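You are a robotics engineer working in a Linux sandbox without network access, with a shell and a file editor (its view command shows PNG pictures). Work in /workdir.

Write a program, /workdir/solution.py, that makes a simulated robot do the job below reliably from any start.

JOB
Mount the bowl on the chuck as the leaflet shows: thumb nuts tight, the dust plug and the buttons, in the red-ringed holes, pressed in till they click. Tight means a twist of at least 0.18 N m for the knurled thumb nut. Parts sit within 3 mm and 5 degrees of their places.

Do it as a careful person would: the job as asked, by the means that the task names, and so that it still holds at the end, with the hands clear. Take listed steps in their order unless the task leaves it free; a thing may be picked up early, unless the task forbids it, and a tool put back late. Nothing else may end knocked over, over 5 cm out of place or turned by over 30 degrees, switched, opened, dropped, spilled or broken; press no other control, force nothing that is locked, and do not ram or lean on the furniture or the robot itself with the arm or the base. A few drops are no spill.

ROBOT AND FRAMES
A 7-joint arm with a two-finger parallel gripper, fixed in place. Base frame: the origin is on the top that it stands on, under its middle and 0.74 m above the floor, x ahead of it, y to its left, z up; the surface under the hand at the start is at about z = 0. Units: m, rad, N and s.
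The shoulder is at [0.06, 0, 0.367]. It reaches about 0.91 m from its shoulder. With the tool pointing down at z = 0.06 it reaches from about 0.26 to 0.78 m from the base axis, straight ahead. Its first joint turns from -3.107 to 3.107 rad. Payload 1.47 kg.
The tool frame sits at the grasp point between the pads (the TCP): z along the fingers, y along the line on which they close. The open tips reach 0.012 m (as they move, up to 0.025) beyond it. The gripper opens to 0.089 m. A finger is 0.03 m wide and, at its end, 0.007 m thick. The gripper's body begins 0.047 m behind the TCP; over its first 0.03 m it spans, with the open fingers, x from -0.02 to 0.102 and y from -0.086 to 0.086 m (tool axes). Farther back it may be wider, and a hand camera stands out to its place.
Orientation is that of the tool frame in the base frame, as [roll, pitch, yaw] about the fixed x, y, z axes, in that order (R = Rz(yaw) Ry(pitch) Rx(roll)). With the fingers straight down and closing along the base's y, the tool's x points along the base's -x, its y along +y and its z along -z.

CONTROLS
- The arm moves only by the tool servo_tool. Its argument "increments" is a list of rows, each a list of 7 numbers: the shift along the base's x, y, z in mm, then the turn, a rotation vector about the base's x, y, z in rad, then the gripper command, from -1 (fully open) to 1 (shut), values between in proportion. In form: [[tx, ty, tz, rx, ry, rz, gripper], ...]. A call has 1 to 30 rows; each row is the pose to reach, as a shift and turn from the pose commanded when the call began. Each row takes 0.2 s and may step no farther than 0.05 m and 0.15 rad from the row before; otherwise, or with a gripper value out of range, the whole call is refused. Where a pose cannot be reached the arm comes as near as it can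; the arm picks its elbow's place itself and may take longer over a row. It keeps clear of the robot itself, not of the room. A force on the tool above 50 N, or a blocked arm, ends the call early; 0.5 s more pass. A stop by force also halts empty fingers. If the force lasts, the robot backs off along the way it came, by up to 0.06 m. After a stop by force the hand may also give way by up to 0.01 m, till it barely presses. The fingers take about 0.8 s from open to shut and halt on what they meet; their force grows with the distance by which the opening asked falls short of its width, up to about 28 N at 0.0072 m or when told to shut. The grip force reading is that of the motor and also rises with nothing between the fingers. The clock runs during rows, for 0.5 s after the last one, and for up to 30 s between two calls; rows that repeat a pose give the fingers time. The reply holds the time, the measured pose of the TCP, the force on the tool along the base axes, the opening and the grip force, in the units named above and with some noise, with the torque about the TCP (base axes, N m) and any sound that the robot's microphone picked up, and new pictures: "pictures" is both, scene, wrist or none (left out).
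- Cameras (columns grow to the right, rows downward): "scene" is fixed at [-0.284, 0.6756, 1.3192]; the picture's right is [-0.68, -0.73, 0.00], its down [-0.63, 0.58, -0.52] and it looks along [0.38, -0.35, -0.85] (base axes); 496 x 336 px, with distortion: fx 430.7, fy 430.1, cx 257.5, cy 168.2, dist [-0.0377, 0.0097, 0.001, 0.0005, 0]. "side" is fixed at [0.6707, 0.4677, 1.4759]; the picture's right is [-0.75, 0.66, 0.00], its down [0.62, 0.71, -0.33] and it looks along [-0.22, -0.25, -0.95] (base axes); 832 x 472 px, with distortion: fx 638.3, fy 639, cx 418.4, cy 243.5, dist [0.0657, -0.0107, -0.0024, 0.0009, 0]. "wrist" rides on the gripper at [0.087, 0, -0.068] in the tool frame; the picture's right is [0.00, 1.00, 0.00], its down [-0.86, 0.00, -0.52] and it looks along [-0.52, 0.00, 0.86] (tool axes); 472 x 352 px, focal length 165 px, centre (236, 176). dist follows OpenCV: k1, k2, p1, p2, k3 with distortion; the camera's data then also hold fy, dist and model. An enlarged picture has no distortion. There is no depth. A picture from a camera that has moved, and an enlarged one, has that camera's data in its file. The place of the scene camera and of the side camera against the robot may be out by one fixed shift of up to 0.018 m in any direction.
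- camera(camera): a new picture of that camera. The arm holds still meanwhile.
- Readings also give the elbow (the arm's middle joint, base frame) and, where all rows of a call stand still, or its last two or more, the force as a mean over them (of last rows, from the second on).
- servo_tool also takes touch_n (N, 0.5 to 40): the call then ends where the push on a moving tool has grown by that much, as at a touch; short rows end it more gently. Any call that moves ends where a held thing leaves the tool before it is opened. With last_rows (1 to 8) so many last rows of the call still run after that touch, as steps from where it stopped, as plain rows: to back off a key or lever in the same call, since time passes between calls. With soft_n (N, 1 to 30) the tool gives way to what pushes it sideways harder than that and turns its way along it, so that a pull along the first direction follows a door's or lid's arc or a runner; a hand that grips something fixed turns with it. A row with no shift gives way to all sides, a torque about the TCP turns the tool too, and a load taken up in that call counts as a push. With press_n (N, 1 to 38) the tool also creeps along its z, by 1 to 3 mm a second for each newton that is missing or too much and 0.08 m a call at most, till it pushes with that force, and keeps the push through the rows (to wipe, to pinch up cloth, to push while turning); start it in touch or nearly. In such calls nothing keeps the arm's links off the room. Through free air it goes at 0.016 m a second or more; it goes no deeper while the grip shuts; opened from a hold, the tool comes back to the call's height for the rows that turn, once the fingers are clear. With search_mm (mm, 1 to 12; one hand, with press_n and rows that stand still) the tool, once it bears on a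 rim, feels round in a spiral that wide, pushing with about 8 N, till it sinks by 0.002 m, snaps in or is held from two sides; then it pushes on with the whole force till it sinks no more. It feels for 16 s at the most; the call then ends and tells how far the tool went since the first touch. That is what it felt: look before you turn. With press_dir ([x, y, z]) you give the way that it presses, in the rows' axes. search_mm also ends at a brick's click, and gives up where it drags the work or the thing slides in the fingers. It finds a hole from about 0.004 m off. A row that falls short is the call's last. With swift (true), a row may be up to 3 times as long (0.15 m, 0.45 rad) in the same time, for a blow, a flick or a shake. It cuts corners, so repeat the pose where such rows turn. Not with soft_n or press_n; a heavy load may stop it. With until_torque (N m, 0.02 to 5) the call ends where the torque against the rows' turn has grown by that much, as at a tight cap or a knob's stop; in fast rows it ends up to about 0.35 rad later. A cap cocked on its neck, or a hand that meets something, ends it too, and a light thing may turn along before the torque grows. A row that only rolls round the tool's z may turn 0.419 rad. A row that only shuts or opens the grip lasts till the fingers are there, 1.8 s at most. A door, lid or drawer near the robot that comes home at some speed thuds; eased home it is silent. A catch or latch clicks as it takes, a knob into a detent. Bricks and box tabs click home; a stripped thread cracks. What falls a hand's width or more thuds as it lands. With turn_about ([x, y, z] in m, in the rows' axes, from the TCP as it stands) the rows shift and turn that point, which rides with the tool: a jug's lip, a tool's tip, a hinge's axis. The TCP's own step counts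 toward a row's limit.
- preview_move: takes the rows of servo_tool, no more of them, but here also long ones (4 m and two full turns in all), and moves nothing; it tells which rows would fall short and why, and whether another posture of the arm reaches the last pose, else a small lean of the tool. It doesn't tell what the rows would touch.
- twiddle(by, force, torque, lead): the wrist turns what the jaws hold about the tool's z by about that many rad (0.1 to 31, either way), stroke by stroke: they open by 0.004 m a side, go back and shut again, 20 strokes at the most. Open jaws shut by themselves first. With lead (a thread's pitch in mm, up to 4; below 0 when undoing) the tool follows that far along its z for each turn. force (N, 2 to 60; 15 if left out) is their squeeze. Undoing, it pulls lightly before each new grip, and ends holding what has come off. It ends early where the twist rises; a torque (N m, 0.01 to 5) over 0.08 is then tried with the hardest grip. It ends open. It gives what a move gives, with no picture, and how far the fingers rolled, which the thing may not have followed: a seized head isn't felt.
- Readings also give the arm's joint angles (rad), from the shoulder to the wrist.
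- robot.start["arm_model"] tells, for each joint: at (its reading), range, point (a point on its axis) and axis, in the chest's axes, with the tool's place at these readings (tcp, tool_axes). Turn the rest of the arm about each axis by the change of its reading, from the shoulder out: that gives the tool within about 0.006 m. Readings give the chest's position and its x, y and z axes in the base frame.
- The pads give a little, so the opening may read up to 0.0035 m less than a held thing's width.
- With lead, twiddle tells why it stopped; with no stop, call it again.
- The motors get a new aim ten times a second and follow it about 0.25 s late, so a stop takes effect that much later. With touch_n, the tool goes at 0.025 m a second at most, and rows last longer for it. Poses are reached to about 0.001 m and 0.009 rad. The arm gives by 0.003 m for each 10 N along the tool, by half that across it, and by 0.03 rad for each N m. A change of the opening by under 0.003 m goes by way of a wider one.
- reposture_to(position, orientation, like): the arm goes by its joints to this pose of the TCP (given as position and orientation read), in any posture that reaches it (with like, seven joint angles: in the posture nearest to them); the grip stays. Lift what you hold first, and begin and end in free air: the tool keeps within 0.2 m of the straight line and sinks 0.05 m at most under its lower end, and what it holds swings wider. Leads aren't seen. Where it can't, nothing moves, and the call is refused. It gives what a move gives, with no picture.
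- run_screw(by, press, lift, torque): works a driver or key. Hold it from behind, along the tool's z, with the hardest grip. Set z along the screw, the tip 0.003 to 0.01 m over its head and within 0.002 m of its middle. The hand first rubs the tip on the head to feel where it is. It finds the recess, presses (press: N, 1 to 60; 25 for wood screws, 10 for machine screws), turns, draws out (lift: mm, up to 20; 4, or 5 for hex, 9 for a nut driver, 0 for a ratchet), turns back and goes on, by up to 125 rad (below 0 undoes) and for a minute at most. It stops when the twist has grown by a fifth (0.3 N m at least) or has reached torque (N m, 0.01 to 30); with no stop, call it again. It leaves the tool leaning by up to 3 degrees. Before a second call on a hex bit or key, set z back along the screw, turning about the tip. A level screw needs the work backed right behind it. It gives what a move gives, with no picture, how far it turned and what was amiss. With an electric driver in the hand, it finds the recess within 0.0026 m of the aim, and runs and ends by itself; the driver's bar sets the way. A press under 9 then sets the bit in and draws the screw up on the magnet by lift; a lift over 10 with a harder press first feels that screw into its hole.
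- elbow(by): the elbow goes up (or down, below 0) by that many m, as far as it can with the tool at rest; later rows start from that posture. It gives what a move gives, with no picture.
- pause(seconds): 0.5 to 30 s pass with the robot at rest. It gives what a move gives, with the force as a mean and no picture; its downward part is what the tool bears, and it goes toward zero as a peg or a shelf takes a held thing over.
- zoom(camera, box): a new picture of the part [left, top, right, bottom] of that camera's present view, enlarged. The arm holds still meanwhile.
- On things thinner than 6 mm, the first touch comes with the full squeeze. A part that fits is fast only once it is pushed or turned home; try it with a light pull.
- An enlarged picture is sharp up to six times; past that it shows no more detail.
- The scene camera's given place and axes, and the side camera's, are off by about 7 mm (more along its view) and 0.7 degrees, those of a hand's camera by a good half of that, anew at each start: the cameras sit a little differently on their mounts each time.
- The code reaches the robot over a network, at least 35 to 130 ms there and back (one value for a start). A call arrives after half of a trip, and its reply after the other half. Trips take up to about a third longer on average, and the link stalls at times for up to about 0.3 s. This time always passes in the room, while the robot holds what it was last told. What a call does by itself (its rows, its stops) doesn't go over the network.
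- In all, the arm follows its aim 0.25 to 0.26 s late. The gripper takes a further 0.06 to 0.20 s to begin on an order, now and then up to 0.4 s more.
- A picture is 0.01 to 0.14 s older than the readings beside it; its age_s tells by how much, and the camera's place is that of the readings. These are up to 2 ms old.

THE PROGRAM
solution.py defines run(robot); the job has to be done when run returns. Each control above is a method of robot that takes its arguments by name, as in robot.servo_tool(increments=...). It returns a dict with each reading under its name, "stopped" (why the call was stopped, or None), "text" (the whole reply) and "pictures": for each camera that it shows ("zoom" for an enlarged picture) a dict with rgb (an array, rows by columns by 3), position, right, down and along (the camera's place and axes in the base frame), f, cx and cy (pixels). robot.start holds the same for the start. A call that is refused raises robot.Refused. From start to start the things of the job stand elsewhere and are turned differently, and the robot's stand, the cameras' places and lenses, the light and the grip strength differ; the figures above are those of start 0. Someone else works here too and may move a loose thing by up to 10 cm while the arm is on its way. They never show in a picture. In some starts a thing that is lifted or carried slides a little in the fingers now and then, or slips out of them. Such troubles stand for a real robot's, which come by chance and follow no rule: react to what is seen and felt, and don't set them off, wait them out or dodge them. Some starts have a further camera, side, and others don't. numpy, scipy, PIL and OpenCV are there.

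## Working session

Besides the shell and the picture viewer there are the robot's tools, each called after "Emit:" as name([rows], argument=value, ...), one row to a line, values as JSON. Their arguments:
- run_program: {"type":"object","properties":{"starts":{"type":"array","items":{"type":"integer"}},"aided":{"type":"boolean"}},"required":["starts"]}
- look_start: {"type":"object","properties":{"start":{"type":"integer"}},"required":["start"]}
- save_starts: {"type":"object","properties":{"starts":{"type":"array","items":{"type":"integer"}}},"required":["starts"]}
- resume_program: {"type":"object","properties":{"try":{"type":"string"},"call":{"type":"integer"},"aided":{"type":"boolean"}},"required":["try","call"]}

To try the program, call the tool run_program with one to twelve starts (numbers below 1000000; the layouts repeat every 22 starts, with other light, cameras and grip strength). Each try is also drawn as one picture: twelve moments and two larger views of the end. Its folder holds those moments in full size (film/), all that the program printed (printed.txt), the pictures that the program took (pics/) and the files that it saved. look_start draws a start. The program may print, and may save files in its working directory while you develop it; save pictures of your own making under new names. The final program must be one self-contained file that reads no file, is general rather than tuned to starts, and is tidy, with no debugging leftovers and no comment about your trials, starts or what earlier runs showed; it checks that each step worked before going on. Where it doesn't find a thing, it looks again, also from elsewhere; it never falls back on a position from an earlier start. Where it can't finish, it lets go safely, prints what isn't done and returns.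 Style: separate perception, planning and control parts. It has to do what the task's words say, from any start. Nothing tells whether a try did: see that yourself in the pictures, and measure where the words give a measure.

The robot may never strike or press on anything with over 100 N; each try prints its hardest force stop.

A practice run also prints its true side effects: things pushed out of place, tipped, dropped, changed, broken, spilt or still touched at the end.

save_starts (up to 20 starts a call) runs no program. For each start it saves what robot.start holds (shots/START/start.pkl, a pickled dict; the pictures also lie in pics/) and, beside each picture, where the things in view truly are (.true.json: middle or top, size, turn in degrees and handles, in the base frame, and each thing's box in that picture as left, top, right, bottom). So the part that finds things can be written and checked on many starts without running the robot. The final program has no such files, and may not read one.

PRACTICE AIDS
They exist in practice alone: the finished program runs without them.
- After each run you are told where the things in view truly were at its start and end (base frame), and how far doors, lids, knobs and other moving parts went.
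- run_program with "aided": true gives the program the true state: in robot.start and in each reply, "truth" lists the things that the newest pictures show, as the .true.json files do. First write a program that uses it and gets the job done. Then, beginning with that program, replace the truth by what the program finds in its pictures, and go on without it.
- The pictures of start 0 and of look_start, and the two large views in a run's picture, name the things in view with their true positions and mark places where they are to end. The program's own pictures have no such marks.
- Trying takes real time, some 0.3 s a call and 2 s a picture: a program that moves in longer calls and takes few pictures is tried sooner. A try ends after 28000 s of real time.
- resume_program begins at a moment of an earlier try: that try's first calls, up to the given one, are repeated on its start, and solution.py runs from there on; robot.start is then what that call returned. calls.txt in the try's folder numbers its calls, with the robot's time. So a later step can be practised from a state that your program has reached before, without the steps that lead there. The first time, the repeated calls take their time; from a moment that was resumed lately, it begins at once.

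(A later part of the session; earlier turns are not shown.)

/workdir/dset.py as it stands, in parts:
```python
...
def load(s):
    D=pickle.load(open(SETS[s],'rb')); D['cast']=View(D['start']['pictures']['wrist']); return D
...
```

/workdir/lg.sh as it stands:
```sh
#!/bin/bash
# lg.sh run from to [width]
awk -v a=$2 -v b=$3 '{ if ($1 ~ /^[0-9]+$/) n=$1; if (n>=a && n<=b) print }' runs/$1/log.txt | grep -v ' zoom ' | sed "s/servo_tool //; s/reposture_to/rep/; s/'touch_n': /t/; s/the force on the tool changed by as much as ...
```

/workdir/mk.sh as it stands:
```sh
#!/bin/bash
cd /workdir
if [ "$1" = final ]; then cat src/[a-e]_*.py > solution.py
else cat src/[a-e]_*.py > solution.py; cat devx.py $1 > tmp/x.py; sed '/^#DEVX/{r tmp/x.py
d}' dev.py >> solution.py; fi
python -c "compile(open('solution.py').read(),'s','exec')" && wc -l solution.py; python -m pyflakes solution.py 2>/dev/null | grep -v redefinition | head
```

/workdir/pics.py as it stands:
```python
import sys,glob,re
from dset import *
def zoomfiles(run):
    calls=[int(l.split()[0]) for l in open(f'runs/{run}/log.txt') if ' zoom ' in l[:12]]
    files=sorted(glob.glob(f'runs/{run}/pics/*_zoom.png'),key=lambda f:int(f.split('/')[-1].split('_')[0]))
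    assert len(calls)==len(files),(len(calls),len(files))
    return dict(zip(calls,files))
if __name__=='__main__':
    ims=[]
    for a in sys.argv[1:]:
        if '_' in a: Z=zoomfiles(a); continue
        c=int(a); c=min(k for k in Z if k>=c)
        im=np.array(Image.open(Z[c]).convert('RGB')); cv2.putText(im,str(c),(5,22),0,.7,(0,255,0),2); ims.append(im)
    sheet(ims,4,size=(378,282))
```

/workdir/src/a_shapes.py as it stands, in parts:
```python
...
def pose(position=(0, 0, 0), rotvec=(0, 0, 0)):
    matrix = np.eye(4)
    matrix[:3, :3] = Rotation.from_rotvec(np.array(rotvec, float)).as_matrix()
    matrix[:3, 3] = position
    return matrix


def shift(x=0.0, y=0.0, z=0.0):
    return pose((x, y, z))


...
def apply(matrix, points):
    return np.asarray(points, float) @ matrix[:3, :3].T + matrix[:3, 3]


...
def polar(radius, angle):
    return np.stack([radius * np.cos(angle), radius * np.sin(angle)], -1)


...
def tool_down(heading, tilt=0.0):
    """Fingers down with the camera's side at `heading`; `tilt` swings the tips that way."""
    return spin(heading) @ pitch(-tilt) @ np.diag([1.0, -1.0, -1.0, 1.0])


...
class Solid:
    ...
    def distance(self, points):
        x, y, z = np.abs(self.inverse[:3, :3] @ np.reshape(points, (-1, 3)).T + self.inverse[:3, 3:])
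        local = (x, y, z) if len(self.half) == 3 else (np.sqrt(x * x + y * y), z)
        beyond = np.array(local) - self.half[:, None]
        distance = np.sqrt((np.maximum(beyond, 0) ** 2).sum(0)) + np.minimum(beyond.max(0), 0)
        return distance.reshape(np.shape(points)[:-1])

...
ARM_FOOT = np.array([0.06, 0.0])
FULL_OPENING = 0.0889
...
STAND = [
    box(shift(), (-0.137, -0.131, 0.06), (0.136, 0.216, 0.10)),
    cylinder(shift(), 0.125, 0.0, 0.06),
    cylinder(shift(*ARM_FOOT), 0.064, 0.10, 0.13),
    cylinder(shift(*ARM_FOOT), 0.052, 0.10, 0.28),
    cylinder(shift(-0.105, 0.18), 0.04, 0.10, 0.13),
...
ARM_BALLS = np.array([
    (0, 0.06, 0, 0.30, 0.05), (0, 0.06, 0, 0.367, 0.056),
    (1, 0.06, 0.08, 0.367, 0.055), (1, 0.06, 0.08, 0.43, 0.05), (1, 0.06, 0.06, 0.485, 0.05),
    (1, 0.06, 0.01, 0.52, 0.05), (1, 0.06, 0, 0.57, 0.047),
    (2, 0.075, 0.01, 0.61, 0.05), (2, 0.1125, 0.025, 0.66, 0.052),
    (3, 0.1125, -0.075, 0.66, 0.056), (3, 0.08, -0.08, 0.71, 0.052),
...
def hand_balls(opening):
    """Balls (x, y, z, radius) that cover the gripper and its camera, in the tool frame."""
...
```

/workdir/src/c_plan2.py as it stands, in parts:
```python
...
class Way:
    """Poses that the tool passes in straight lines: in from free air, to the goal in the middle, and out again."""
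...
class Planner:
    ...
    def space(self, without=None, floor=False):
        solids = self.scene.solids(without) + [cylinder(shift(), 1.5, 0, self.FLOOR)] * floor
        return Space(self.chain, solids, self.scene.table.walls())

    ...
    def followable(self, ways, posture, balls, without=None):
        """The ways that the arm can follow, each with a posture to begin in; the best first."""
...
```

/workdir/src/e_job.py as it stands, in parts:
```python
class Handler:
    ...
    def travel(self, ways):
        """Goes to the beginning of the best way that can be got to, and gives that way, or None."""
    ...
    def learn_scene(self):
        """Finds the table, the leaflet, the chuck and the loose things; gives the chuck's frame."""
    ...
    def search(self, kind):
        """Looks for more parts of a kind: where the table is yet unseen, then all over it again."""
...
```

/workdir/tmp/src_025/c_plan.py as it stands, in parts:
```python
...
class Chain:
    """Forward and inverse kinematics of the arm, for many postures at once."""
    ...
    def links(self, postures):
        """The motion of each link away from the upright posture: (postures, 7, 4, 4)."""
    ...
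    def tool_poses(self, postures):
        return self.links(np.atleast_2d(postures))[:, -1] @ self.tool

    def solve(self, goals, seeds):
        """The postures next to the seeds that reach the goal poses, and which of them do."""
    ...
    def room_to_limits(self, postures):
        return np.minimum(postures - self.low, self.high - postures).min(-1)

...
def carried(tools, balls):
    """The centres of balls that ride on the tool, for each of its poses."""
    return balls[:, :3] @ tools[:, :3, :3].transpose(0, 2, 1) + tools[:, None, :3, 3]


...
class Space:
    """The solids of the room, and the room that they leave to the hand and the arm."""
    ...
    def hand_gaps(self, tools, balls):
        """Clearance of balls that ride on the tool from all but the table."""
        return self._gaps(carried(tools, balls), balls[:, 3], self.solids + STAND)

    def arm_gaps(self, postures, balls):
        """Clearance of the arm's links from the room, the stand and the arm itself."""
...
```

```bash
cd /workdir && ./lg.sh 027_start10 204 214 180; ./lg.sh 027_start10 302 308 180;  ./lg.sh 027_start10 320 329 180; ./lg.sh 027_start10 372 382 180;  echo ...; ./lg.sh 027_start10 462 474 180; echo ...; ./lg.sh 027_start12 186 232 180
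```

```text
204 357s rep [ 1.    0.48  0.    1.88 -0.    0.79  1.  ] -> [0.3564,0.4678,0.1696] F [-0.2,-0.1,0.5] w 89.0 g0  
   measured upright 0.91 head 0 true tilt 0 err [0.5 0.2 0. ]
== take thumb nut upright [0.3195 0.4672]
207 360s (1,[0.0,0.0,0.0],0.26) -> [0.3577,0.4677,0.1689] F [-0.07,-0.07,0.03] w 33.4 g0  
208 362s rep [ 1.06  0.51  0.    1.98 -0.    0.65  0.02] -> [0.3194,0.4673,0.1244] F [-0.2,0.3,-0.1] w 33.4 g0  
   way: ends seated cost 3.1 tilt 0.00 open 7 goal [0.3195 0.4672 0.032 ]
210 364s (2,[0.0,0.0,-52.6],0.26,{t5}) -> [0.3183,0.4674,0.0714] F [-0.3,-0.9,0.0] w 33.4 g0  
211 367s (8,[0.0,0.0,-40.0],0.26,{t4}) -> [0.318,0.4669,0.0366] F [0.1,-0.6,1.1] w 33.4 g0 row 8: the force on the tool changed by as much as was asked; th 
212 368s (4,[1.5,0.3,35.4],0.26) -> [0.3212,0.4666,0.0713] F [0.1,-0.5,0.3] w 33.4 g0  
213 369s (2,[0.0,0.0,52.6],0.26) -> [0.3199,0.4659,0.1246] F [-0.7,0.2,-0.5] w 33.4 g0  
!! setback: the fingers could not get round the thumb nut thumb nut upright [0.3195 0.4672]
214 370s (1,[0.0,0.0,5.4],0.26) -> [0.3204,0.4661,0.1303] F [0.2,-0.3,-0.4] w 33.4 g0  
302 1039s (1,[-0.4,-0.1,0.0],1.0) -> [0.2294,0.3759,0.1751] F [-0.1,0.1,0.1] w 0.1 g23  
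303 1041s (7,[0.0,0.0,-30.8],1.0,{t4}) -> [0.2296,0.3767,0.1444] F [-0.6,-0.1,-0.3] w 0.1 g22  
304 1043s (8,[0.0,0.0,-7.2],1.0,{t3}) -> [0.2292,0.3756,0.1406] F [-0.8,0.0,1.4] w 0.1 g22 row 7: the force on the tool changed by as much as was asked; th 
305 1044s (3,[0.8,0.3,34.6],1.0) -> [0.2306,0.3767,0.1748] F [0.3,-0.7,-0.8] w 0.1 g23  
   top excess 0.2 thumb nut 3
== mount thumb nut
== inspect thumb nut upright [-0.1856  0.1561]
   no way
!! setback: the thumb nut cannot be looked at thumb nut upright [-0.1856  0.1561]
306 1076s rep [ 2.19 -0.6  -0.85  2.24 -0.01  1.4   1.21] -> [0.1184,0.3311,0.3921] F [0.3,-0.9,0.1] w 0.1 g22  
307 1078s rep [ 2.8  -1.29 -1.26  2.04 -0.08  2.18  0.95] -> [0.1407,0.1933,0.4177] F [0.5,0.6,1.0] w 0.1 g22  
   posture differs [ 2.48 -1.43 -0.62  3.06  0.55  1.75  0.88]
308 1080s rep [ 2.74 -1.68 -0.87  3.09  0.31  1.58  1.19] -> [-0.1021,-0.0536,0.3844] F [1.0,0.2,-0.9] w 0.1 g22  
   measured upright 0.91 head 0 true tilt 0 err [0.3 0.4 0. ]
== take thumb nut upright [0.3193 0.4674]
322 1123s (1,[0.0,0.0,0.0],0.26) -> [0.331,0.5033,0.1691] F [-0.01,-0.07,-0.11] w 32.8 g0  
323 1124s rep [ 1.06  0.51  0.    1.98 -0.    0.65  0.02] -> [0.3194,0.4672,0.125] F [-0.3,0.0,-0.2] w 32.8 g0  
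   way: ends seated cost 3.0 tilt 0.00 open 7 goal [0.3193 0.4674 0.032 ]
325 1127s (2,[0.0,0.0,-52.6],0.26,{t5}) -> [0.3196,0.4673,0.072] F [-0.2,0.0,0.4] w 32.8 g0  
326 1129s (8,[0.0,0.0,-40.0],0.26,{t4}) -> [0.3184,0.4672,0.0371] F [-0.1,-0.5,1.1] w 32.8 g0 row 8: the force on the tool changed by as much as was asked; th 
327 1130s (4,[0.9,0.2,34.9],0.26) -> [0.3194,0.4663,0.0708] F [0.3,0.1,1.0] w 32.8 g0  
328 1132s (2,[0.0,0.0,52.6],0.26) -> [0.3194,0.4665,0.1241] F [0.6,0.0,-0.3] w 32.8 g0  
!! setback: the fingers could not get round the thumb nut thumb nut upright [0.3193 0.4674]
329 1132s (1,[0.0,0.0,5.9],0.26) -> [0.3195,0.467,0.1308] F [-0.2,0.0,-0.3] w 32.8 g0  
372 1188s rep [ 1.    0.48  0.    1.88 -0.    0.79  1.  ] -> [0.3573,0.4679,0.1697] F [0.0,0.3,-0.3] w 89.1 g0  
   measured upright 0.90 head 0 true tilt 0 err [0.6 0.7 0. ]
== take thumb nut upright [0.3196 0.4677]
375 1190s (1,[0.0,0.0,0.0],0.06) -> [0.3569,0.4674,0.1693] F [-0.09,0.07,-0.34] w 42.3 g0  
376 1191s rep [ 1.06  0.51  0.    1.98 -0.    0.65  0.8 ] -> [0.3194,0.4673,0.1236] F [0.4,-0.4,0.4] w 42.3 g0  
   way: ends seated cost 2.9 tilt 0.00 open 16 goal [0.3196 0.4677 0.032 ]
378 1194s (2,[0.0,0.0,-51.8],0.06,{t5}) -> [0.3192,0.4678,0.0718] F [-0.9,-0.8,-0.9] w 42.3 g0  
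379 1196s (8,[0.0,0.0,-40.0],0.06,{t4}) -> [0.3194,0.468,0.0317] F [-1.0,-0.2,0.3] w 42.3 g0  
380 1197s (2,[0.0,0.0,0.0],1.0) -> [0.3194,0.4679,0.0316] F [0.13,0.01,-0.04] w 25.9 g28  
381 1199s (8,[0.0,0.0,40.0],1.0) -> [0.3189,0.467,0.0713] F [0.2,0.4,-1.3] w 25.9 g28  
382 1201s (6,[0.0,0.0,60.5],1.0) -> [0.3189,0.4663,0.1316] F [-0.1,0.5,-0.6] w 25.9 g28  
== fit thumb nut upright [0.184  0.3299]
...
462 1480s rep [ 1.6   0.32  0.    2.13 -0.    0.69  0.34] -> [0.0474,0.4953,0.167] F [0.0,-0.4,0.4] w 88.9 g0  
   measured lying 0.78 head 1 true tilt 87 err [ 0.5  0.7 -0.1]
== take button lying [0.0372 0.4658]
465 1484s (1,[0.0,0.0,0.0],0.22) -> [0.0473,0.4953,0.1669] F [-0.11,0.0,0.09] w 34.3 g0  
466 1486s rep [ 1.66  0.34 -0.02  2.26 -0.08  0.55  1.69] -> [0.036,0.4658,0.1246] F [0.4,0.1,-0.8] w 34.3 g0  
   way: ends lying cost 4.2 tilt 0.05 open 16 goal [0.0363 0.4658 0.0272]
468 1489s (2,[-0.0,0.0,-58.0],0.22,{t5}) -> [0.0355,0.4667,0.0654] F [0.1,0.1,-0.1] w 34.3 g0  
469 1491s (8,[0.0,0.0,-40.0],0.22,{t4}) -> [0.0364,0.4661,0.0267] F [-0.2,0.2,0.6] w 34.3 g0  
470 1493s (2,[0.0,0.0,0.0],1.0) -> [0.0363,0.4661,0.0266] F [-0.19,-0.02,0.21] w 0.0 g20  
471 1494s (1,[0.0,0.0,0.0],0.22) -> [0.0363,0.4661,0.0266] F [-0.19,-0.07,0.19] w 34.7 g0  
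472 1496s (8,[0.0,0.0,40.0],0.22) -> [0.0363,0.4665,0.0667] F [-0.3,0.0,0.0] w 34.7 g0  
473 1498s (6,[0.0,0.0,60.5],0.22) -> [0.0358,0.4653,0.1267] F [0.0,0.0,-0.9] w 34.7 g0  
!! setback: the fingers did not close on the button as they should button lying [0.0372 0.4658]
474 1498s (1,[0.0,0.0,3.3],0.22) -> [0.036,0.4661,0.1298] F [-0.3,-0.3,-0.2] w 34.7 g0  
...
186 335s (1,[0.0,0.0,0.0],-0.03) -> [-0.0416,0.3248,0.1317] F [0.01,0.06,0.07] w 46.1 g0  
187 339s rep [ 1.2  -0.45  0.    2.5   0.    1.09  0.34] -> [0.1816,0.3125,0.3179] F [-0.2,0.4,0.6] w 46.1 g0  
188 341s rep [ 1.11  0.52  1.25  2.3  -0.58  1.13  0.28] -> [-0.1752,0.2676,0.16] F [0.9,-0.1,-0.1] w 46.1 g0  
189 342s rep [ 1.2   0.59  1.14  2.3  -0.67  1.08  0.34] -> [-0.1751,0.2678,0.1272] F [-1.4,0.2,0.2] w 46.1 g0  
   way: ends seated cost 3.8 tilt -0.35 open 16 goal [-0.1747  0.2676  0.0304]
191 345s (2,[-0.0,0.0,-56.6],-0.03,{t5}) -> [-0.1756,0.2668,0.07] F [-0.3,-0.2,-0.2] w 46.1 g0  
192 347s (9,[0.0,0.0,-40.0],-0.03,{t4}) -> [-0.1747,0.2675,0.031] F [0.3,-0.2,-0.3] w 46.1 g0  
193 348s (2,[0.0,0.0,0.0],1.0) -> [-0.1748,0.2675,0.0312] F [0.04,0.22,0.43] w 30.3 g26  
194 351s (9,[-20.5,34.3,12.0],1.0) -> [-0.1946,0.3016,0.0424] F [0.8,-0.4,-2.3] w 30.3 g26  
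195 353s (8,[0.0,0.0,88.5],1.0) -> [-0.1949,0.302,0.1309] F [-0.2,-0.1,-1.6] w 30.3 g26  
== fit jaw upright [0.2058 0.261 ]
196 354s rep [ 1.15  0.46  1.26  2.12 -0.47  1.29  0.18] -> [-0.195,0.3023,0.2202] F [0.6,0.5,-2.4] w 30.3 g26  
197 357s rep [ 0.84 -0.45  0.    2.5   0.    1.09  1.11] -> [0.2839,0.2491,0.3174] F [1.2,0.5,-2.4] w 30.3 g26  
198 359s rep [ 0.84 -0.29 -0.07  2.85  0.55  0.67  1.11] -> [0.2287,0.2372,0.1766] F [-0.9,-0.6,-1.8] w 30.3 g25  
   way: ends seated cost 3.2 tilt -0.35 open 16 goal [0.2294 0.2375 0.1192]
200 360s (6,[0.0,0.0,-27.5],1.0,{t4}) -> [0.2282,0.2377,0.1653] F [0.0,0.1,-1.6] w 30.3 g26 row 4: the force on the tool changed by as much as was asked; th 
   insert jaw False calls 1 off [-1.2  0.2 46.1]
!! insert failed jaw
201 361s (2,[0.0,0.0,6.7],1.0) -> [0.2286,0.2376,0.1716] F [-0.1,0.1,-2.6] w 30.3 g26  
202 362s rep [ 0.83 -0.29 -0.06  2.85  0.55  0.67  1.11] -> [0.2297,0.2372,0.1767] F [0.1,-0.2,-1.5] w 30.3 g26  
   way: ends seated cost 2.7 tilt -0.35 open 16 goal [0.2294 0.2375 0.1192]
204 364s (6,[0.0,0.0,-27.5],1.0,{t4}) -> [0.2291,0.2369,0.1644] F [0.2,-0.5,-3.6] w 30.3 g25 row 5: the force on the tool changed by as much as was asked; th 
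   insert jaw False calls 1 off [-0.3 -0.6 45.2]
!! insert failed jaw
205 365s (2,[0.0,0.0,7.6],1.0) -> [0.2291,0.2369,0.1731] F [-0.1,0.2,-2.3] w 30.3 g26  
!! setback: the jaw does not go onto its seat jaw upright [-0.1481  0.2477]
206 366s (3,[0.0,0.0,26.9],1.0) -> [0.2294,0.2371,0.2] F [0.1,-0.6,-2.3] w 30.3 g26  
== put_down seated
207 369s rep [1.55 0.47 0.63 2.17 0.08 0.72 1.12] -> [-0.2399,0.3475,0.1322] F [0.8,-0.1,-2.6] w 30.3 g26  
   way: ends upright cost 3.3 tilt -0.35 open 16 goal [-0.241   0.3473  0.0312]
209 371s (3,[-0.0,0.0,-60.5],1.0,{t4}) -> [-0.2398,0.3469,0.1009] F [-0.1,-0.1,-2.5] w 30.3 g26 row 2: the force on the tool changed by as much as was asked; th 
210 373s (1,[0.0,0.0,0.0],-0.04) -> [-0.2398,0.347,0.1009] F [-0.06,-0.18,-0.29] w 46.6 g0  
211 374s (4,[-1.2,0.4,-29.7],-0.04) -> [-0.2426,0.3476,0.0718] F [0.0,0.4,-0.6] w 46.6 g0  
212 375s (2,[0.0,0.0,55.8],-0.04) -> [-0.2416,0.3476,0.1266] F [0.7,0.2,-1.6] w 46.6 g0  
213 380s rep [ 1.47  0.46  0.9   1.96 -0.45  0.94 -2.43] -> [-0.2845,0.3948,0.2218] F [0.0,0.2,0.4] w 46.6 g0  
214 382s (1,[0.0,0.0,0.0],-1.0) -> [-0.2845,0.3948,0.2216] F [-0.01,-0.14,-0.34] w 89.0 g0  
== inspect jaw upright [0.0773 0.6075]
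216 385s rep [ 1.43  0.51  0.    1.82  0.    0.81 -1.09] -> [0.143,0.5601,0.1688] F [0.3,-0.4,-0.8] w 89.0 g0  
219 388s rep [ 1.56  0.62  0.    1.73  0.    0.79 -2.63] -> [0.065,0.5867,0.1408] F [-0.7,0.5,0.5] w 89.0 g0  
   measured upright 0.89 head 56 true tilt 0 err [0.1 0.7 0. ]
== take jaw upright [0.0781 0.6067]
222 390s (1,[0.0,0.0,0.0],-0.03) -> [0.0652,0.5865,0.1407] F [0.06,0.05,0.14] w 45.9 g0  
223 395s rep [ 1.57  0.65  0.    1.75 -0.    0.75  0.59] -> [0.0628,0.5837,0.1234] F [0.2,-1.2,0.4] w 45.9 g0  
   way: ends seated cost 0.3 tilt 0.00 open 16 goal [0.0628 0.5839 0.0268]
225 398s (2,[0.0,0.0,-56.5],-0.03,{t5}) -> [0.0638,0.5841,0.0662] F [-0.1,0.2,-0.5] w 45.9 g0  
226 400s (9,[0.0,0.0,-40.0],-0.03,{t4}) -> [0.0624,0.5835,0.0274] F [0.7,0.7,-0.6] w 45.9 g0  
227 402s (2,[0.0,0.0,0.0],1.0) -> [0.0624,0.5835,0.0276] F [-0.09,0.08,0.19] w 30.0 g26  
228 404s (9,[0.0,0.0,40.0],1.0) -> [0.0634,0.5849,0.067] F [0.1,0.6,-1.7] w 30.0 g26  
229 406s (6,[0.0,0.0,60.5],1.0) -> [0.0631,0.583,0.1267] F [0.2,-0.2,-2.2] w 30.0 g26  
== fit jaw upright [0.2058 0.261 ]
230 409s rep [ 0.97 -0.3   0.    2.86 -0.    0.59 -1.38] -> [0.2253,0.2406,0.173] F [0.2,0.4,-1.9] w 30.0 g26  
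   way: ends seated cost 0.8 tilt -0.00 open 16 goal [0.2256 0.2411 0.1156]
   slid jaw [-0.7  0.   1. ] pitch 0.9
232 410s rep [ 0.97 -0.3   0.01  2.85 -0.03  0.6  -1.35] -> [0.2252,0.2414,0.1741] F [-0.8,0.8,-2.1] w 30.0 g26  
   way: ends seated cost 0.2 tilt -0.02 open 16 goal [0.2248 0.2419 0.1171]
```

```bash
cd /workdir && python pics.py 027_start12 199 203 208 215 027_start10 202 205 206 209 027_start2 624 027_start14 387 397 400; grep " zoom " runs/027_start2/log.txt | awk '$1>620 && $1<626'
```

```text
624 zoom [ 76.   0. 396. 239.] None
```

View /workdir/tmp/m.png

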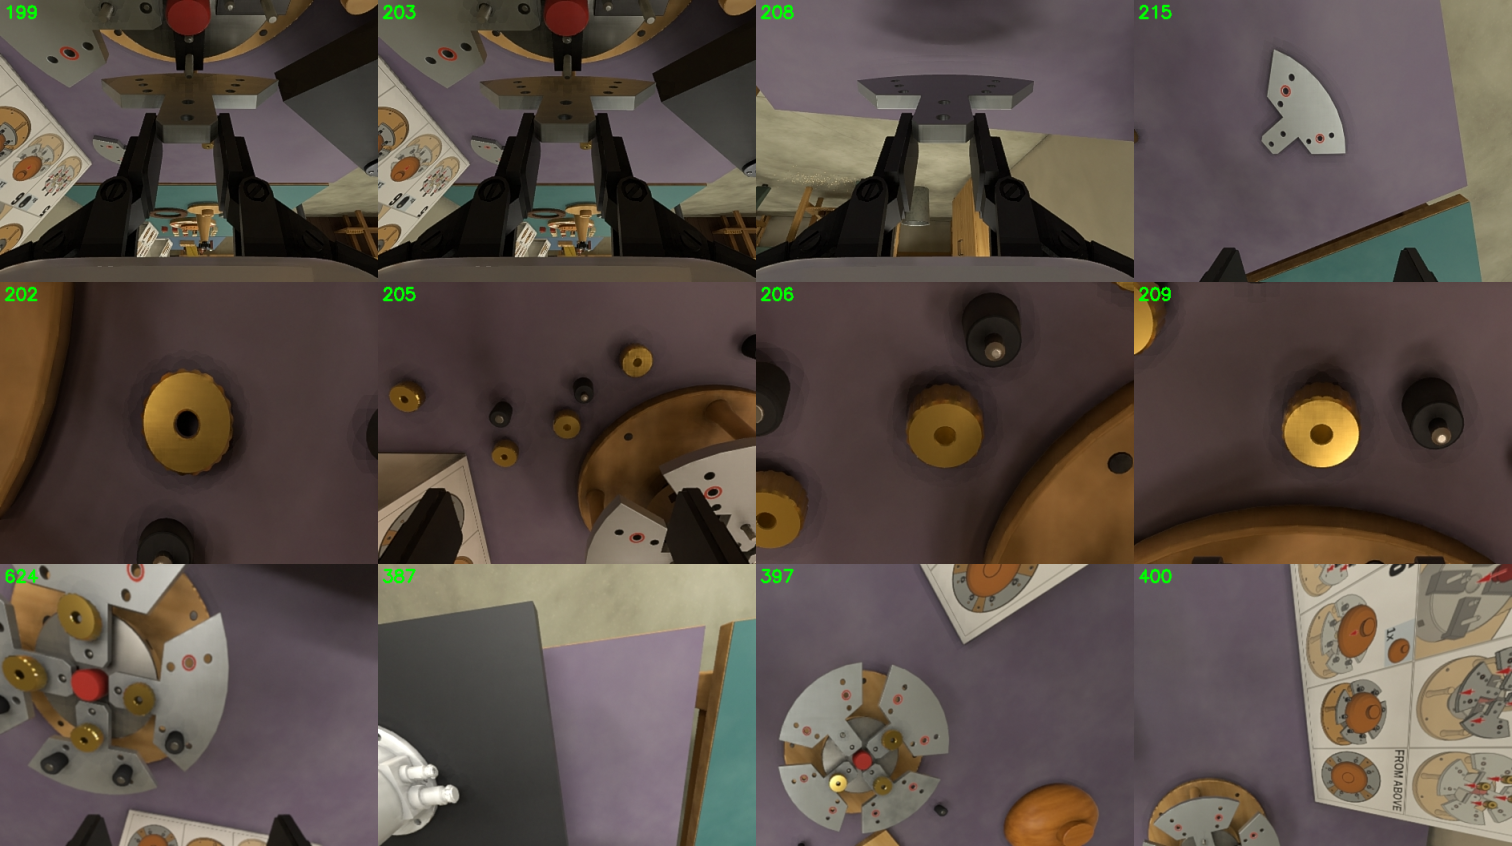

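```bash
cd /workdir && cat dset.py | head -60; cat t7.py | head -60
```

```text
import pickle,time,glob,sys
from PIL import Image
exec(''.join(open(f).read() for f in sorted(glob.glob('src/[abc]_*.py'))))
np.set_printoptions(precision=4,suppress=True,linewidth=170)
SETS={int(f.split('start')[1].split('/')[0]):f for f in glob.glob('runs/01[678]_start*/data.pkl')}
def load(s):
    D=pickle.load(open(SETS[s],'rb')); D['cast']=View(D['start']['pictures']['wrist']); return D
def sheet(ims,cols,name='tmp/m.png',size=None):
    if size: ims=[cv2.resize(i,size,interpolation=cv2.INTER_AREA) for i in ims]
    ims=list(ims)+[ims[0]*0]*(-len(ims)%cols)
    Image.fromarray(np.vstack([np.hstack(ims[i:i+cols]) for i in range(0,len(ims),cols)])).save(name)
def full(s):
    D=load(s); S=[View(p,D['cast']) for tag,p,*_ in D['shots'] if tag=='survey']; D['fixed']=[View(p) for k,p in D['start']['pictures'].items() if k!='wrist']
    tm=TableMap(S+D['fixed']); V=[View(p,D['cast']) for tag,p,*_ in D['shots'] if tag=='chuck']
    mount=np.linalg.inv(pose(D['start']['position'],Rotation.from_euler('xyz',D['start']['orientation']).as_rotvec()))@D['cast'].given
    for v,x in zip(S+V,D['shots']): v.frame=v.given=x[2]@mount
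    f=f'tmp/calb{s}.pkl'
    try: C,seat=pickle.load(open(f,'rb'))
    except: C,seat=calibrate(V+S,find_chuck(S,tm)); pickle.dump((C,seat),open(f,'wb'))
    P=[(tag[1],View(p,D['cast']),T,w) for tag,p,T,w,q in D['shots'] if tag[0]=='part']
    for p in P: p[1].given=p[2]@mount
    for v in S+V+[p[1] for p in P]: v.frame=v.given@seat
    for v,(tag,p,T,w,q) in zip(S+V+[p[1] for p in P],D['shots']): v.hidden=v.silhouette([x.outline() for x in STAND]+[apply(T,x) for x in hand_pieces(w)])
    D.update(S=S,V=V,P=P,C=C,seat=seat,tm=TableMap(S+D['fixed'])); return D
from dset import *
import json
NM={'bowl jaw':JAW,'knurled thumb nut':NUT,'red dust plug':PLUG,'rubber button':BUTTON,'upturned cherry bowl':BOWL,'peg board':PEG_BOARD}
def desc(w):
    g=w.poses[len(w.poses)//2]; return 'ends %s cost %.1f tilt %.2f open %.0f side %.0f/%.0f q %s'%(w.hold.ends,w.cost,np.arccos(min(1,-g[2,2]))*np.sign(g[2,0]),(w.opening-w.hold.width)*1e3,1e3*np.linalg.norm(w.poses[1]-g),1e3*np.linalg.norm(w.poses[3]-g),np.round(w.posture,1))
def scene_of(s):
    D=full(s); sc=Scene(D['tm'],chuck_solids(D['C'])+leaflet_solids(find_leaflet(D['S'],D['tm'])))
    for v in D['S']+D['V']: sc.note(v)
    groups={}
    for t,v,T,w in D['P']: groups.setdefault((t['name'],*t['centre']),[t,[]])[1].append(v)
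    for t,vs in groups.values():
        th,m=measure(vs,Thing(NM[t['name']],shift(*t['centre'][:2])),.015)
        sc.things=[u for u in sc.things if not(u.kind is th.kind and np.linalg.norm(u.spot[:2,3]-th.spot[:2,3])<.025)]+[th]
    return D,sc
if __name__=='__main__':
  for s in map(int,sys.argv[1:]):
    D,sc=scene_of(s); ch=Chain(D['start']); pl=Planner(ch,sc); q=np.array([0,0,0,2,0,1.1,0])
    print('start',s,[len(sc.loose(k)) for k in KINDS],D['C'][:2,3])
    for seat in seats_on(D['C']):
        L=sc.loose(seat.kind)
        if not L: print('  none',seat.kind.name); sc.mounted.append(seat); continue
        th=L[0]; t0=time.time()
        for n in range(4):
            w=pl.take(th,seat,q)
            if not w: print('  NO WAY',th.kind.name,th.stance,th.spot[:2,3]); break
            w=w[0]; sc.things.remove(th); odd=w.hold.ends!='seated' or w.cost>3
            if odd: print('  ',th.kind.name,th.stance,th.spot[:2,3],desc(w))
            if w.hold.ends=='seated':
                p=pl.seat(seat,[w.hold],q)
                if odd or not p: print('      seat',desc(p[0]) if p else None)
                break
            p=pl.put_down(th,w.hold,q)
            if not p: print('  NO PUT'); break
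            th=p[0].thing; sc.things.append(th); print('      put',th.spot[:2,3],desc(p[0]))
        if th in sc.things: sc.things.remove(th)
        sc.mounted.append(seat)
    print('  last dt %.1f'%(time.time()-t0))
```

```bash
cd /workdir && cat > t28.py <<'E'
from dset import *
D=load(0); ch=Chain(D['start']); print(ch.low,ch.high)
def report(q,opening,tag=''):
    T=ch.tool_poses(q); hb=hand_balls(opening); c=carried(T,hb)[0]
    out=[]
    for i,s in enumerate(STAND):
        d=s.distance(c)-hb[:,3]; out.append((d.min(),'hand%s-stand%d'%(np.round(hb[d.argmin()],3),i)))
    L=ch.links(q[None])[0]; ac=np.array([apply(L[int(b[0])],b[1:4]) for b in ARM_BALLS]); r=ARM_BALLS[:,4]; ln=ARM_BALLS[:,0]
    for i,s in enumerate(STAND):
        d=np.where(ln>=(4 if i==3 else 1),s.distance(ac)-r,1); out.append((d.min(),'arm%d(l%d)-stand%d'%(d.argmin(),ln[d.argmin()],i)))
    for j in np.nonzero(ln<=2)[0]:
        d=np.linalg.norm(c-ac[j],axis=1)-hb[:,3]-r[j]; out.append((d.min(),'hand%s-arm%d'%(np.round(hb[d.argmin()],3),j)))
        d=np.where(ln>=4,np.linalg.norm(ac-ac[j],axis=1)-r-r[j],1); out.append((d.min(),'arm%d(l%d)-arm%d'%(d.argmin(),ln[d.argmin()],j)))
    print(tag,np.round(q,2),'; '.join('%.1f %s'%(1e3*d,n) for d,n in sorted(out)[:3]))
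if __name__=='__main__':
  for tag,q,p,o in [('6',[1.9,-0.58,-1.62,2.82,2.47,-0.69,-1.92],[0.1674,0.0281,0.0647],.042),('12',[0.95,0.3,-0.99,2.72,-2.76,-0.65,2.73],[0.1639,0.0158,0.0604],.035),('16',[1.15,-0.45,-1.04,2.79,2.52,-0.69,0.66],[0.2383,-0.0304,0.1425],.03),('0',[-1.3,0.79,0.74,2.21,-0.35,1.62,-2.74],[0.16,-0.0602,0.0388],.034)]:
    q=np.array(q); T=ch.tool_poses(q)[0]; T[:3,3]=p; q2,ok=ch.solve(T,q[None]); report(q,o,tag+' hover'); report(q2[0],o,tag); print(T[:3,:3].T.round(2).tolist())
E
python t28.py
```

```text
[-3.0543 -2.0246 -3.0543 -0.0524 -3.0543 -1.6581 -3.0543] [3.0543 2.0595 3.0543 3.1591 3.0543 3.1067 3.0543]
6 hover [ 1.9  -0.58 -1.62  2.82  2.47 -0.69 -1.92] 10.0 hand[-0.015  0.028  0.024  0.   ]-stand0; 17.6 hand[-0.015  0.028  0.024  0.   ]-stand2; 29.6 hand[-0.015  0.028  0.024  0.   ]-stand3
6 [ 2.36 -0.58 -2.09  2.82  2.24 -0.45 -1.72] 6.7 hand[-0.015  0.033  0.008  0.   ]-stand0; 14.5 hand[-0.015  0.028  0.024  0.   ]-stand1; 28.2 hand[ 0.     0.035 -0.024  0.015]-stand2
[[0.92, -0.25, -0.3], [-0.26, -0.97, 0.0], [-0.29, 0.08, -0.95]]
12 hover [ 0.95  0.3  -0.99  2.72 -2.76 -0.65  2.73] 16.3 hand[-0.015  0.024  0.024  0.   ]-stand0; 24.7 hand[-0.015  0.018  0.024  0.   ]-stand2; 36.7 hand[-0.015  0.018  0.024  0.   ]-stand3
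12 [ 0.6   0.53 -0.71  2.74 -2.4  -0.46  2.31] 11.1 hand[-0.015  0.03   0.008  0.   ]-stand0; 16.4 hand[-0.015  0.018  0.024  0.   ]-stand1; 37.0 hand[ 0.     0.032 -0.024  0.015]-stand2
[[0.94, -0.0, -0.34], [-0.0, -1.0, 0.0], [-0.34, -0.0, -0.94]]
16 hover [ 1.15 -0.45 -1.04  2.79  2.52 -0.69  0.66] 19.1 hand[ 0.094  0.011 -0.08   0.014]-stand3; 33.8 hand[ 0.094  0.011 -0.08   0.014]-arm0; 67.3 hand[ 0.085  0.011 -0.095  0.014]-arm1
16 [ 1.3  -0.33 -1.23  2.8   2.52 -0.54  0.63] 20.6 hand[ 0.094  0.011 -0.08   0.014]-stand3; 50.0 hand[ 0.085  0.011 -0.095  0.014]-arm0; 74.7 hand[ 0.075  0.011 -0.066  0.014]-stand2
[[-1.0, -0.0, 0.0], [-0.0, 1.0, 0.0], [-0.0, 0.0, -1.0]]
0 hover [-1.3   0.79  0.74  2.21 -0.35  1.62 -2.74] 54.0 hand[ 0.005 -0.024  0.025  0.   ]-stand0; 94.5 hand[0.015 0.017 0.025 0.   ]-stand2; 103.9 hand[-0.015 -0.024  0.025  0.   ]-stand1
0 [-1.28  0.95  0.58  2.34 -0.51  1.35 -2.67] 8.7 hand[ 0.015 -0.03  -0.001  0.   ]-stand0; 15.5 hand[ 0.015 -0.024  0.025  0.   ]-stand1; 61.6 hand[0.015 0.017 0.025 0.   ]-stand2
[[-0.31, 0.18, 0.93], [0.5, 0.87, -0.0], [-0.81, 0.46, -0.36]]
```

```bash
cd /workdir && cat > devself.py <<'E'
def main(job):
    job.learn_scene(); arm, pl = job.arm, job.planner; ch = arm.chain; rng = np.random.default_rng(int(abs(arm.tool[0, 3]) * 1e4))
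    own = Space(ch, [], []); own.FAR = .06
    def selfgap(q, o): 
        b = hand_balls(o); T = ch.tool_poses(q); return np.minimum(own.hand_gaps(T, b), own.arm_gaps(q, b))
    done = 0
    while done < 45:
        o = rng.choice([.0, .035, .089]); low = rng.random() < .6
        p = np.r_[ARM_FOOT + polar(rng.uniform(.1, .3), rng.uniform(-1.7, 1.9)), rng.uniform(.12, .16) if low else rng.uniform(.14, .35)]
        T = shift(*p) @ tool_down(rng.uniform(-3.2, 3.2), rng.choice([0, 0, -.35, .35, .7, 1.1]))
        b = hand_balls(o)
        if pl.space(floor=True).hand_gaps(T[None], b)[0] < .025: continue
        ways = [w for w in pl.followable([Way(T[None], 0, opening=o)], arm.posture, b) if .025 < selfgap(w.posture[None], o)[0] < .055]
        if not ways or job.travel(ways[:2]) is None: continue
        done += 1; n = 0; q0 = arm.posture; a = arm.aim
        for _ in range(60):
            m = rng.normal(0, 1, 3); m *= .085 / np.linalg.norm(m); t = rng.normal(0, .25, 3) * (rng.random() < .5)
            if rng.random() < .15: m, t = np.zeros(3), a[:3, 2] * rng.choice([-1.8, 1.8])
            sh = np.arange(1, 31) / 30
            tools = np.array([pose(a[:3, 3] + s * m, s * t) @ shift(*-a[:3, 3]) @ a for s in sh])
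            qs, q = [], q0[None]
            for x in tools[2::3]:
                q, ok = ch.solve(x, q); qs.append(q[0])
            if not ok[0] or ch.room_to_limits(np.array(qs)).min() < .03 or selfgap(np.array(qs), o).min() > .012 or tools[-1, 2, 3] < .02: continue
            g = float(np.clip(1 - 2 * o / FULL_OPENING, -1, 1))
            r = arm.robot.preview_move(increments=[[*map(float, 1000 * s * m), *map(float, s * t), g] for s in sh])
            DATA.append(dict(q=q0, tools=tools, o=o, opening=arm.opening, reply={k: v for k, v in r.items() if k not in ('pictures', 'truth')}))
            n += 1
            if n == 10: break
E
./mk.sh devself.py
```

```text
2020 solution.py
```

Emit:
run_program(starts=[14,1], aided=true)

```text
start 14: the program ran to its end; ended at 376 s after 487 calls; force stops 0; side effects: none; picture: runs/028_start14/film.png
truly, at the start (base frame, m): bowl jaw middle [0.217, 0.121, 0.005], turned 87.0 degrees; bowl jaw middle [0.074, 0.274, 0.005], turned 81.0 degrees; bowl jaw middle [0.186, 0.459, 0.005], turned -1.0 degrees; bowl jaw middle [-0.031, 0.469, 0.005], turned -6.0 degrees; upturned cherry bowl middle [0.7, 0.545, 0.035], turned 72.0 degrees; red dust plug middle [0.453, 0.626, 0.02], turned -176.0 degrees; knurled thumb nut middle [0.654, 0.372, 0.009], turned -148.0 degrees; rubber button middle [0.621, 0.025, 0.015], turned 76.0 degrees; rubber button middle [0.841, 0.202, 0.015], turned 51.0 degrees; knurled thumb nut middle [0.373, 0.619, 0.009], turned -49.0 degrees; rubber button middle [0.533, 0.39, 0.015], turned 51.0 degrees; rubber button middle [0.578, 0.044, 0.015], turned 8.0 degrees; knurled thumb nut middle [0.485, 0.563, 0.009], turned -98.0 degrees; rubber button middle [0.607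, -0.021, 0.015], turned 115.0 degrees; rubber button middle [0.551, 0.106, 0.015], turned 40.0 degrees; knurled thumb nut middle [0.411, 0.454, 0.009], turned 80.0 degrees
truly, at the end (base frame, m): bowl jaw middle [0.217, 0.121, 0.005], turned 87.0 degrees; bowl jaw middle [0.074, 0.274, 0.005], turned 81.0 degrees; bowl jaw middle [0.186, 0.459, 0.005], turned -1.0 degrees; bowl jaw middle [-0.031, 0.469, 0.005], turned -6.0 degrees; upturned cherry bowl middle [0.7, 0.545, 0.035], turned 72.0 degrees; red dust plug middle [0.453, 0.626, 0.02], turned -176.0 degrees; knurled thumb nut middle [0.654, 0.372, 0.009], turned -148.0 degrees; rubber button middle [0.621, 0.025, 0.015], turned 76.0 degrees; rubber button middle [0.841, 0.202, 0.015], turned 51.0 degrees; knurled thumb nut middle [0.373, 0.619, 0.009], turned -49.0 degrees; rubber button middle [0.533, 0.39, 0.015], turned 51.0 degrees; rubber button middle [0.578, 0.044, 0.015], turned 8.0 degrees; knurled thumb nut middle [0.485, 0.563, 0.009], turned -98.0 degrees; rubber button middle [0.607, -0.021, 0.015], turned 115.0 degrees; rubber button middle [0.551, 0.106, 0.015], turned 40.0 degrees; knurled thumb nut middle [0.411, 0.454, 0.009], turned 80.0 degrees
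[486] done
calls 487 real 430s cpu 41s

start 1: the program ran to its end; ended at 353 s after 490 calls; force stops 0; side effects: none; picture: runs/028_start1/film.png
truly, at the start (base frame, m): bowl jaw middle [0.224, 0.166, 0.005], turned 123.0 degrees; bowl jaw middle [0.333, 0.393, 0.005], turned -84.0 degrees; bowl jaw middle [0.438, 0.159, 0.005], turned -71.0 degrees; bowl jaw middle [0.486, 0.36, 0.005], turned -1.0 degrees; upturned cherry bowl middle [0.433, -0.341, 0.035], turned -98.0 degrees; red dust plug middle [0.399, -0.202, 0.02], turned -26.0 degrees; knurled thumb nut middle [0.624, -0.31, 0.009], turned -10.0 degrees; rubber button middle [0.458, -0.15, 0.015], turned -125.0 degrees; rubber button middle [0.087, -0.511, 0.015], turned -81.0 degrees; knurled thumb nut middle [0.464, -0.015, 0.009], turned 164.0 degrees; rubber button middle [0.075, -0.324, 0.015], turned 10.0 degrees; rubber button middle [0.305, -0.333, 0.015], turned 102.0 degrees; knurled thumb nut middle [0.355, -0.567, 0.009], turned -19.0 degrees; rubber button middle [0.506, -0.207, 0.015], turned -59.0 degrees; rubber button middle [0.552, -0.283, 0.015], turned 148.0 degrees; knurled thumb nut middle [0.582, -0.212, 0.009], turned 21.0 degrees
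truly, at the end (base frame, m): bowl jaw middle [0.224, 0.166, 0.005], turned 123.0 degrees; bowl jaw middle [0.333, 0.393, 0.005], turned -84.0 degrees; bowl jaw middle [0.438, 0.159, 0.005], turned -71.0 degrees; bowl jaw middle [0.486, 0.36, 0.005], turned -1.0 degrees; upturned cherry bowl middle [0.433, -0.341, 0.035], turned -98.0 degrees; red dust plug middle [0.399, -0.202, 0.02], turned -26.0 degrees; knurled thumb nut middle [0.624, -0.31, 0.009], turned -10.0 degrees; rubber button middle [0.458, -0.15, 0.015], turned -125.0 degrees; rubber button middle [0.087, -0.511, 0.015], turned -81.0 degrees; knurled thumb nut middle [0.464, -0.015, 0.009], turned 164.0 degrees; rubber button middle [0.075, -0.324, 0.015], turned 10.0 degrees; rubber button middle [0.305, -0.333, 0.015], turned 102.0 degrees; knurled thumb nut middle [0.355, -0.567, 0.009], turned -19.0 degrees; rubber button middle [0.506, -0.207, 0.015], turned -59.0 degrees; rubber button middle [0.552, -0.283, 0.015], turned 148.0 degrees; knurled thumb nut middle [0.582, -0.212, 0.009], turned 21.0 degrees
[490] done
calls 490 real 408s cpu 33s
```

```bash
cd /workdir && python - <<'E'
import pickle,glob,collections,re
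D=[d for f in glob.glob('runs/028_*/data.pkl') for d in pickle.load(open(f,'rb')) if 'tools' in d]
print(len(D))
seen=collections.Counter()
for d in D:
    k=re.sub(r'[-\d., ]+','#',str(d['reply']))
    seen[k]+=1
    if seen[k]==1: print(d['reply'])
print(seen.values())
E
```

```text
647
{'stopped': None, 'text': 'every row is in reach', 'every row is in reach': ''}
{'stopped': None, 'text': "would fall short: row 24, 25, 26, 27, 28, 29, 30 (row 24: the arm would meet the robot's body; short by 0.003 m and 0.0 rad; no clear posture reaches the last pose from here)", 'would fall short': "row 24, 25, 26, 27, 28, 29, 30 (row 24: the arm would meet the robot's body; short by 0.003 m and 0.0 rad; no clear posture reaches the last pose from here)"}
{'stopped': None, 'text': "would fall short: row 19, 20, 21, 22, 23, 24, 25, 26, 27, 28, 29, 30 (row 19: the arm would meet the robot's body; short by 0.006 m and 0.0 rad; no clear posture reaches the last pose from here; it does with the tool turned by [-0.209, 0.157, 0.0] rad about the base axes)", 'would fall short': "row 19, 20, 21, 22, 23, 24, 25, 26, 27, 28, 29, 30 (row 19: the arm would meet the robot's body; short by 0.006 m and 0.0 rad; no clear posture reaches the last pose from here; it does with the tool turned by [-0.209, 0.157, 0.0] rad about the base axes)"}
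{'stopped': None, 'text': "would fall short: row 7, 8, 9, 10, 11, 12, 13, 14, 15, 16, 17, 18, 19, 20, 21, 22, 23, 24, 25, 26, 27, 28, 29, 30 (row 7: the arm would meet the robot's body; short by 0.0 m and 0.07 rad; another posture of the arm reaches the last pose)", 'would fall short': "row 7, 8, 9, 10, 11, 12, 13, 14, 15, 16, 17, 18, 19, 20, 21, 22, 23, 24, 25, 26, 27, 28, 29, 30 (row 7: the arm would meet the robot's body; short by 0.0 m and 0.07 rad; another posture of the arm reaches the last pose)"}
{'stopped': None, 'text': 'would fall short: row 29, 30 (row 29: joint 7 at its end (1 is at the shoulder); short by 0.004 m and 0.0 rad; another posture of the arm reaches the last pose)', 'would fall short': 'row 29, 30 (row 29: joint 7 at its end (1 is at the shoulder); short by 0.004 m and 0.0 rad; another posture of the arm reaches the last pose)'}
dict_values([392, 89, 136, 28, 2])
```

```bash
cd /workdir && cat > t29.py <<'E'
from dset import *
import re,collections
D0=load(0); ch=Chain(D0['start'])
D=[d for f in glob.glob('runs/028_*/data.pkl') for d in pickle.load(open(f,'rb')) if 'tools' in d]
S=[]
for d in D:
    m=re.search(r"row (\d+): the arm would meet",d['reply']['text'])
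    if not m and 'short' in d['reply']['text']: continue
    n=int(m.group(1)) if m else 31
    q=d['q'][None]; qs=[d['q']]
    for T in d['tools'][:n]:
        q,ok=ch.solve(T,q); qs.append(q[0])
    S.append(dict(qs=np.array(qs),o=d['o'],stop=bool(m),text=d['reply']['text']))
pickle.dump(S,open('tmp/selfS.pkl','wb')); print(len(S))
E
python t29.py; cat > t30.py <<'E'
from dset import *
import collections
D0=load(0); ch=Chain(D0['start']); S=pickle.load(open('tmp/selfS.pkl','rb'))
def groups(qs,o):
    T=ch.tool_poses(qs); hb=hand_balls(o); c=carried(T,hb)
    part=np.where(hb[:,3]==0,'finger',np.where(hb[:,0]>.06,'cam',np.where(hb[:,2]>-.063,'knuckle','body')))
    L=ch.links(qs); ln=ARM_BALLS[:,0].astype(int); r=ARM_BALLS[:,4]
    ac=np.einsum('nkab,kb->nka',L[:,ln,:3,:3],ARM_BALLS[:,1:4])+L[:,ln,:3,3]
    P=np.concatenate([c,ac[:,ln>=3]],1); R=np.r_[hb[:,3],r[ln>=3]]; names=np.r_[part,['l%d'%l for l in ln[ln>=3]]]
    out={}
    for i,s in enumerate(STAND):
        d=s.distance(P)-R
        for n in set(names): out[n,'stand%d'%i]=d[:,names==n].min(1)
    for l in (0,1,2):
        d=(np.linalg.norm(P[:,:,None]-ac[:,None,ln==l],axis=-1)-r[ln==l]).min(2)-R
        for n in set(names):
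            if n!='l3' and (n,l)!=('l4',2): out[n,'link%d'%l]=d[:,names==n].min(1)
    return out
if __name__=='__main__':
  stop=collections.defaultdict(list); ok=collections.defaultdict(list)
  for s in S:
    g=groups(s['qs'],s['o']); 
    if s['stop']:
        k=min(g,key=lambda k:g[k][-1]); stop[k].append(1e3*(g[k][-1]+g[k][-2])/2)
        for k in g: ok[k].append(1e3*g[k][:-1].min())
    else:
        for k in g: ok[k].append(1e3*g[k].min())
  for k in sorted(ok):
    o=np.sort(ok[k])
    if o[0]<12 or stop[k]: print(k,'stops n=%d'%len(stop[k]),np.percentile(stop[k],[0,25,50,75,100]).round() if stop[k] else '','least passed',o[:6].round())
E
python t30.py
```

```text
645Traceback (most recent call last):
  File "/workdir/t30.py", line 22, in <module>
    g=groups(s['qs'],s['o']);
  File "/workdir/t30.py", line 8, in groups
    ac=np.einsum('nkab,kb->nka',L[:,ln,:3,:3],ARM_BALLS[:,1:4])+L[:,ln,:3,3]
       ~~~~~~~~~~~~~~~~~~~~~~~~~~~~~~~~~~~~~~~~~~~~~~~~~~~~~~~~^~~~~~~~~~~~~
ValueError: operands could not be broadcast together with shapes (31,22,3) (22,31,3) 
```

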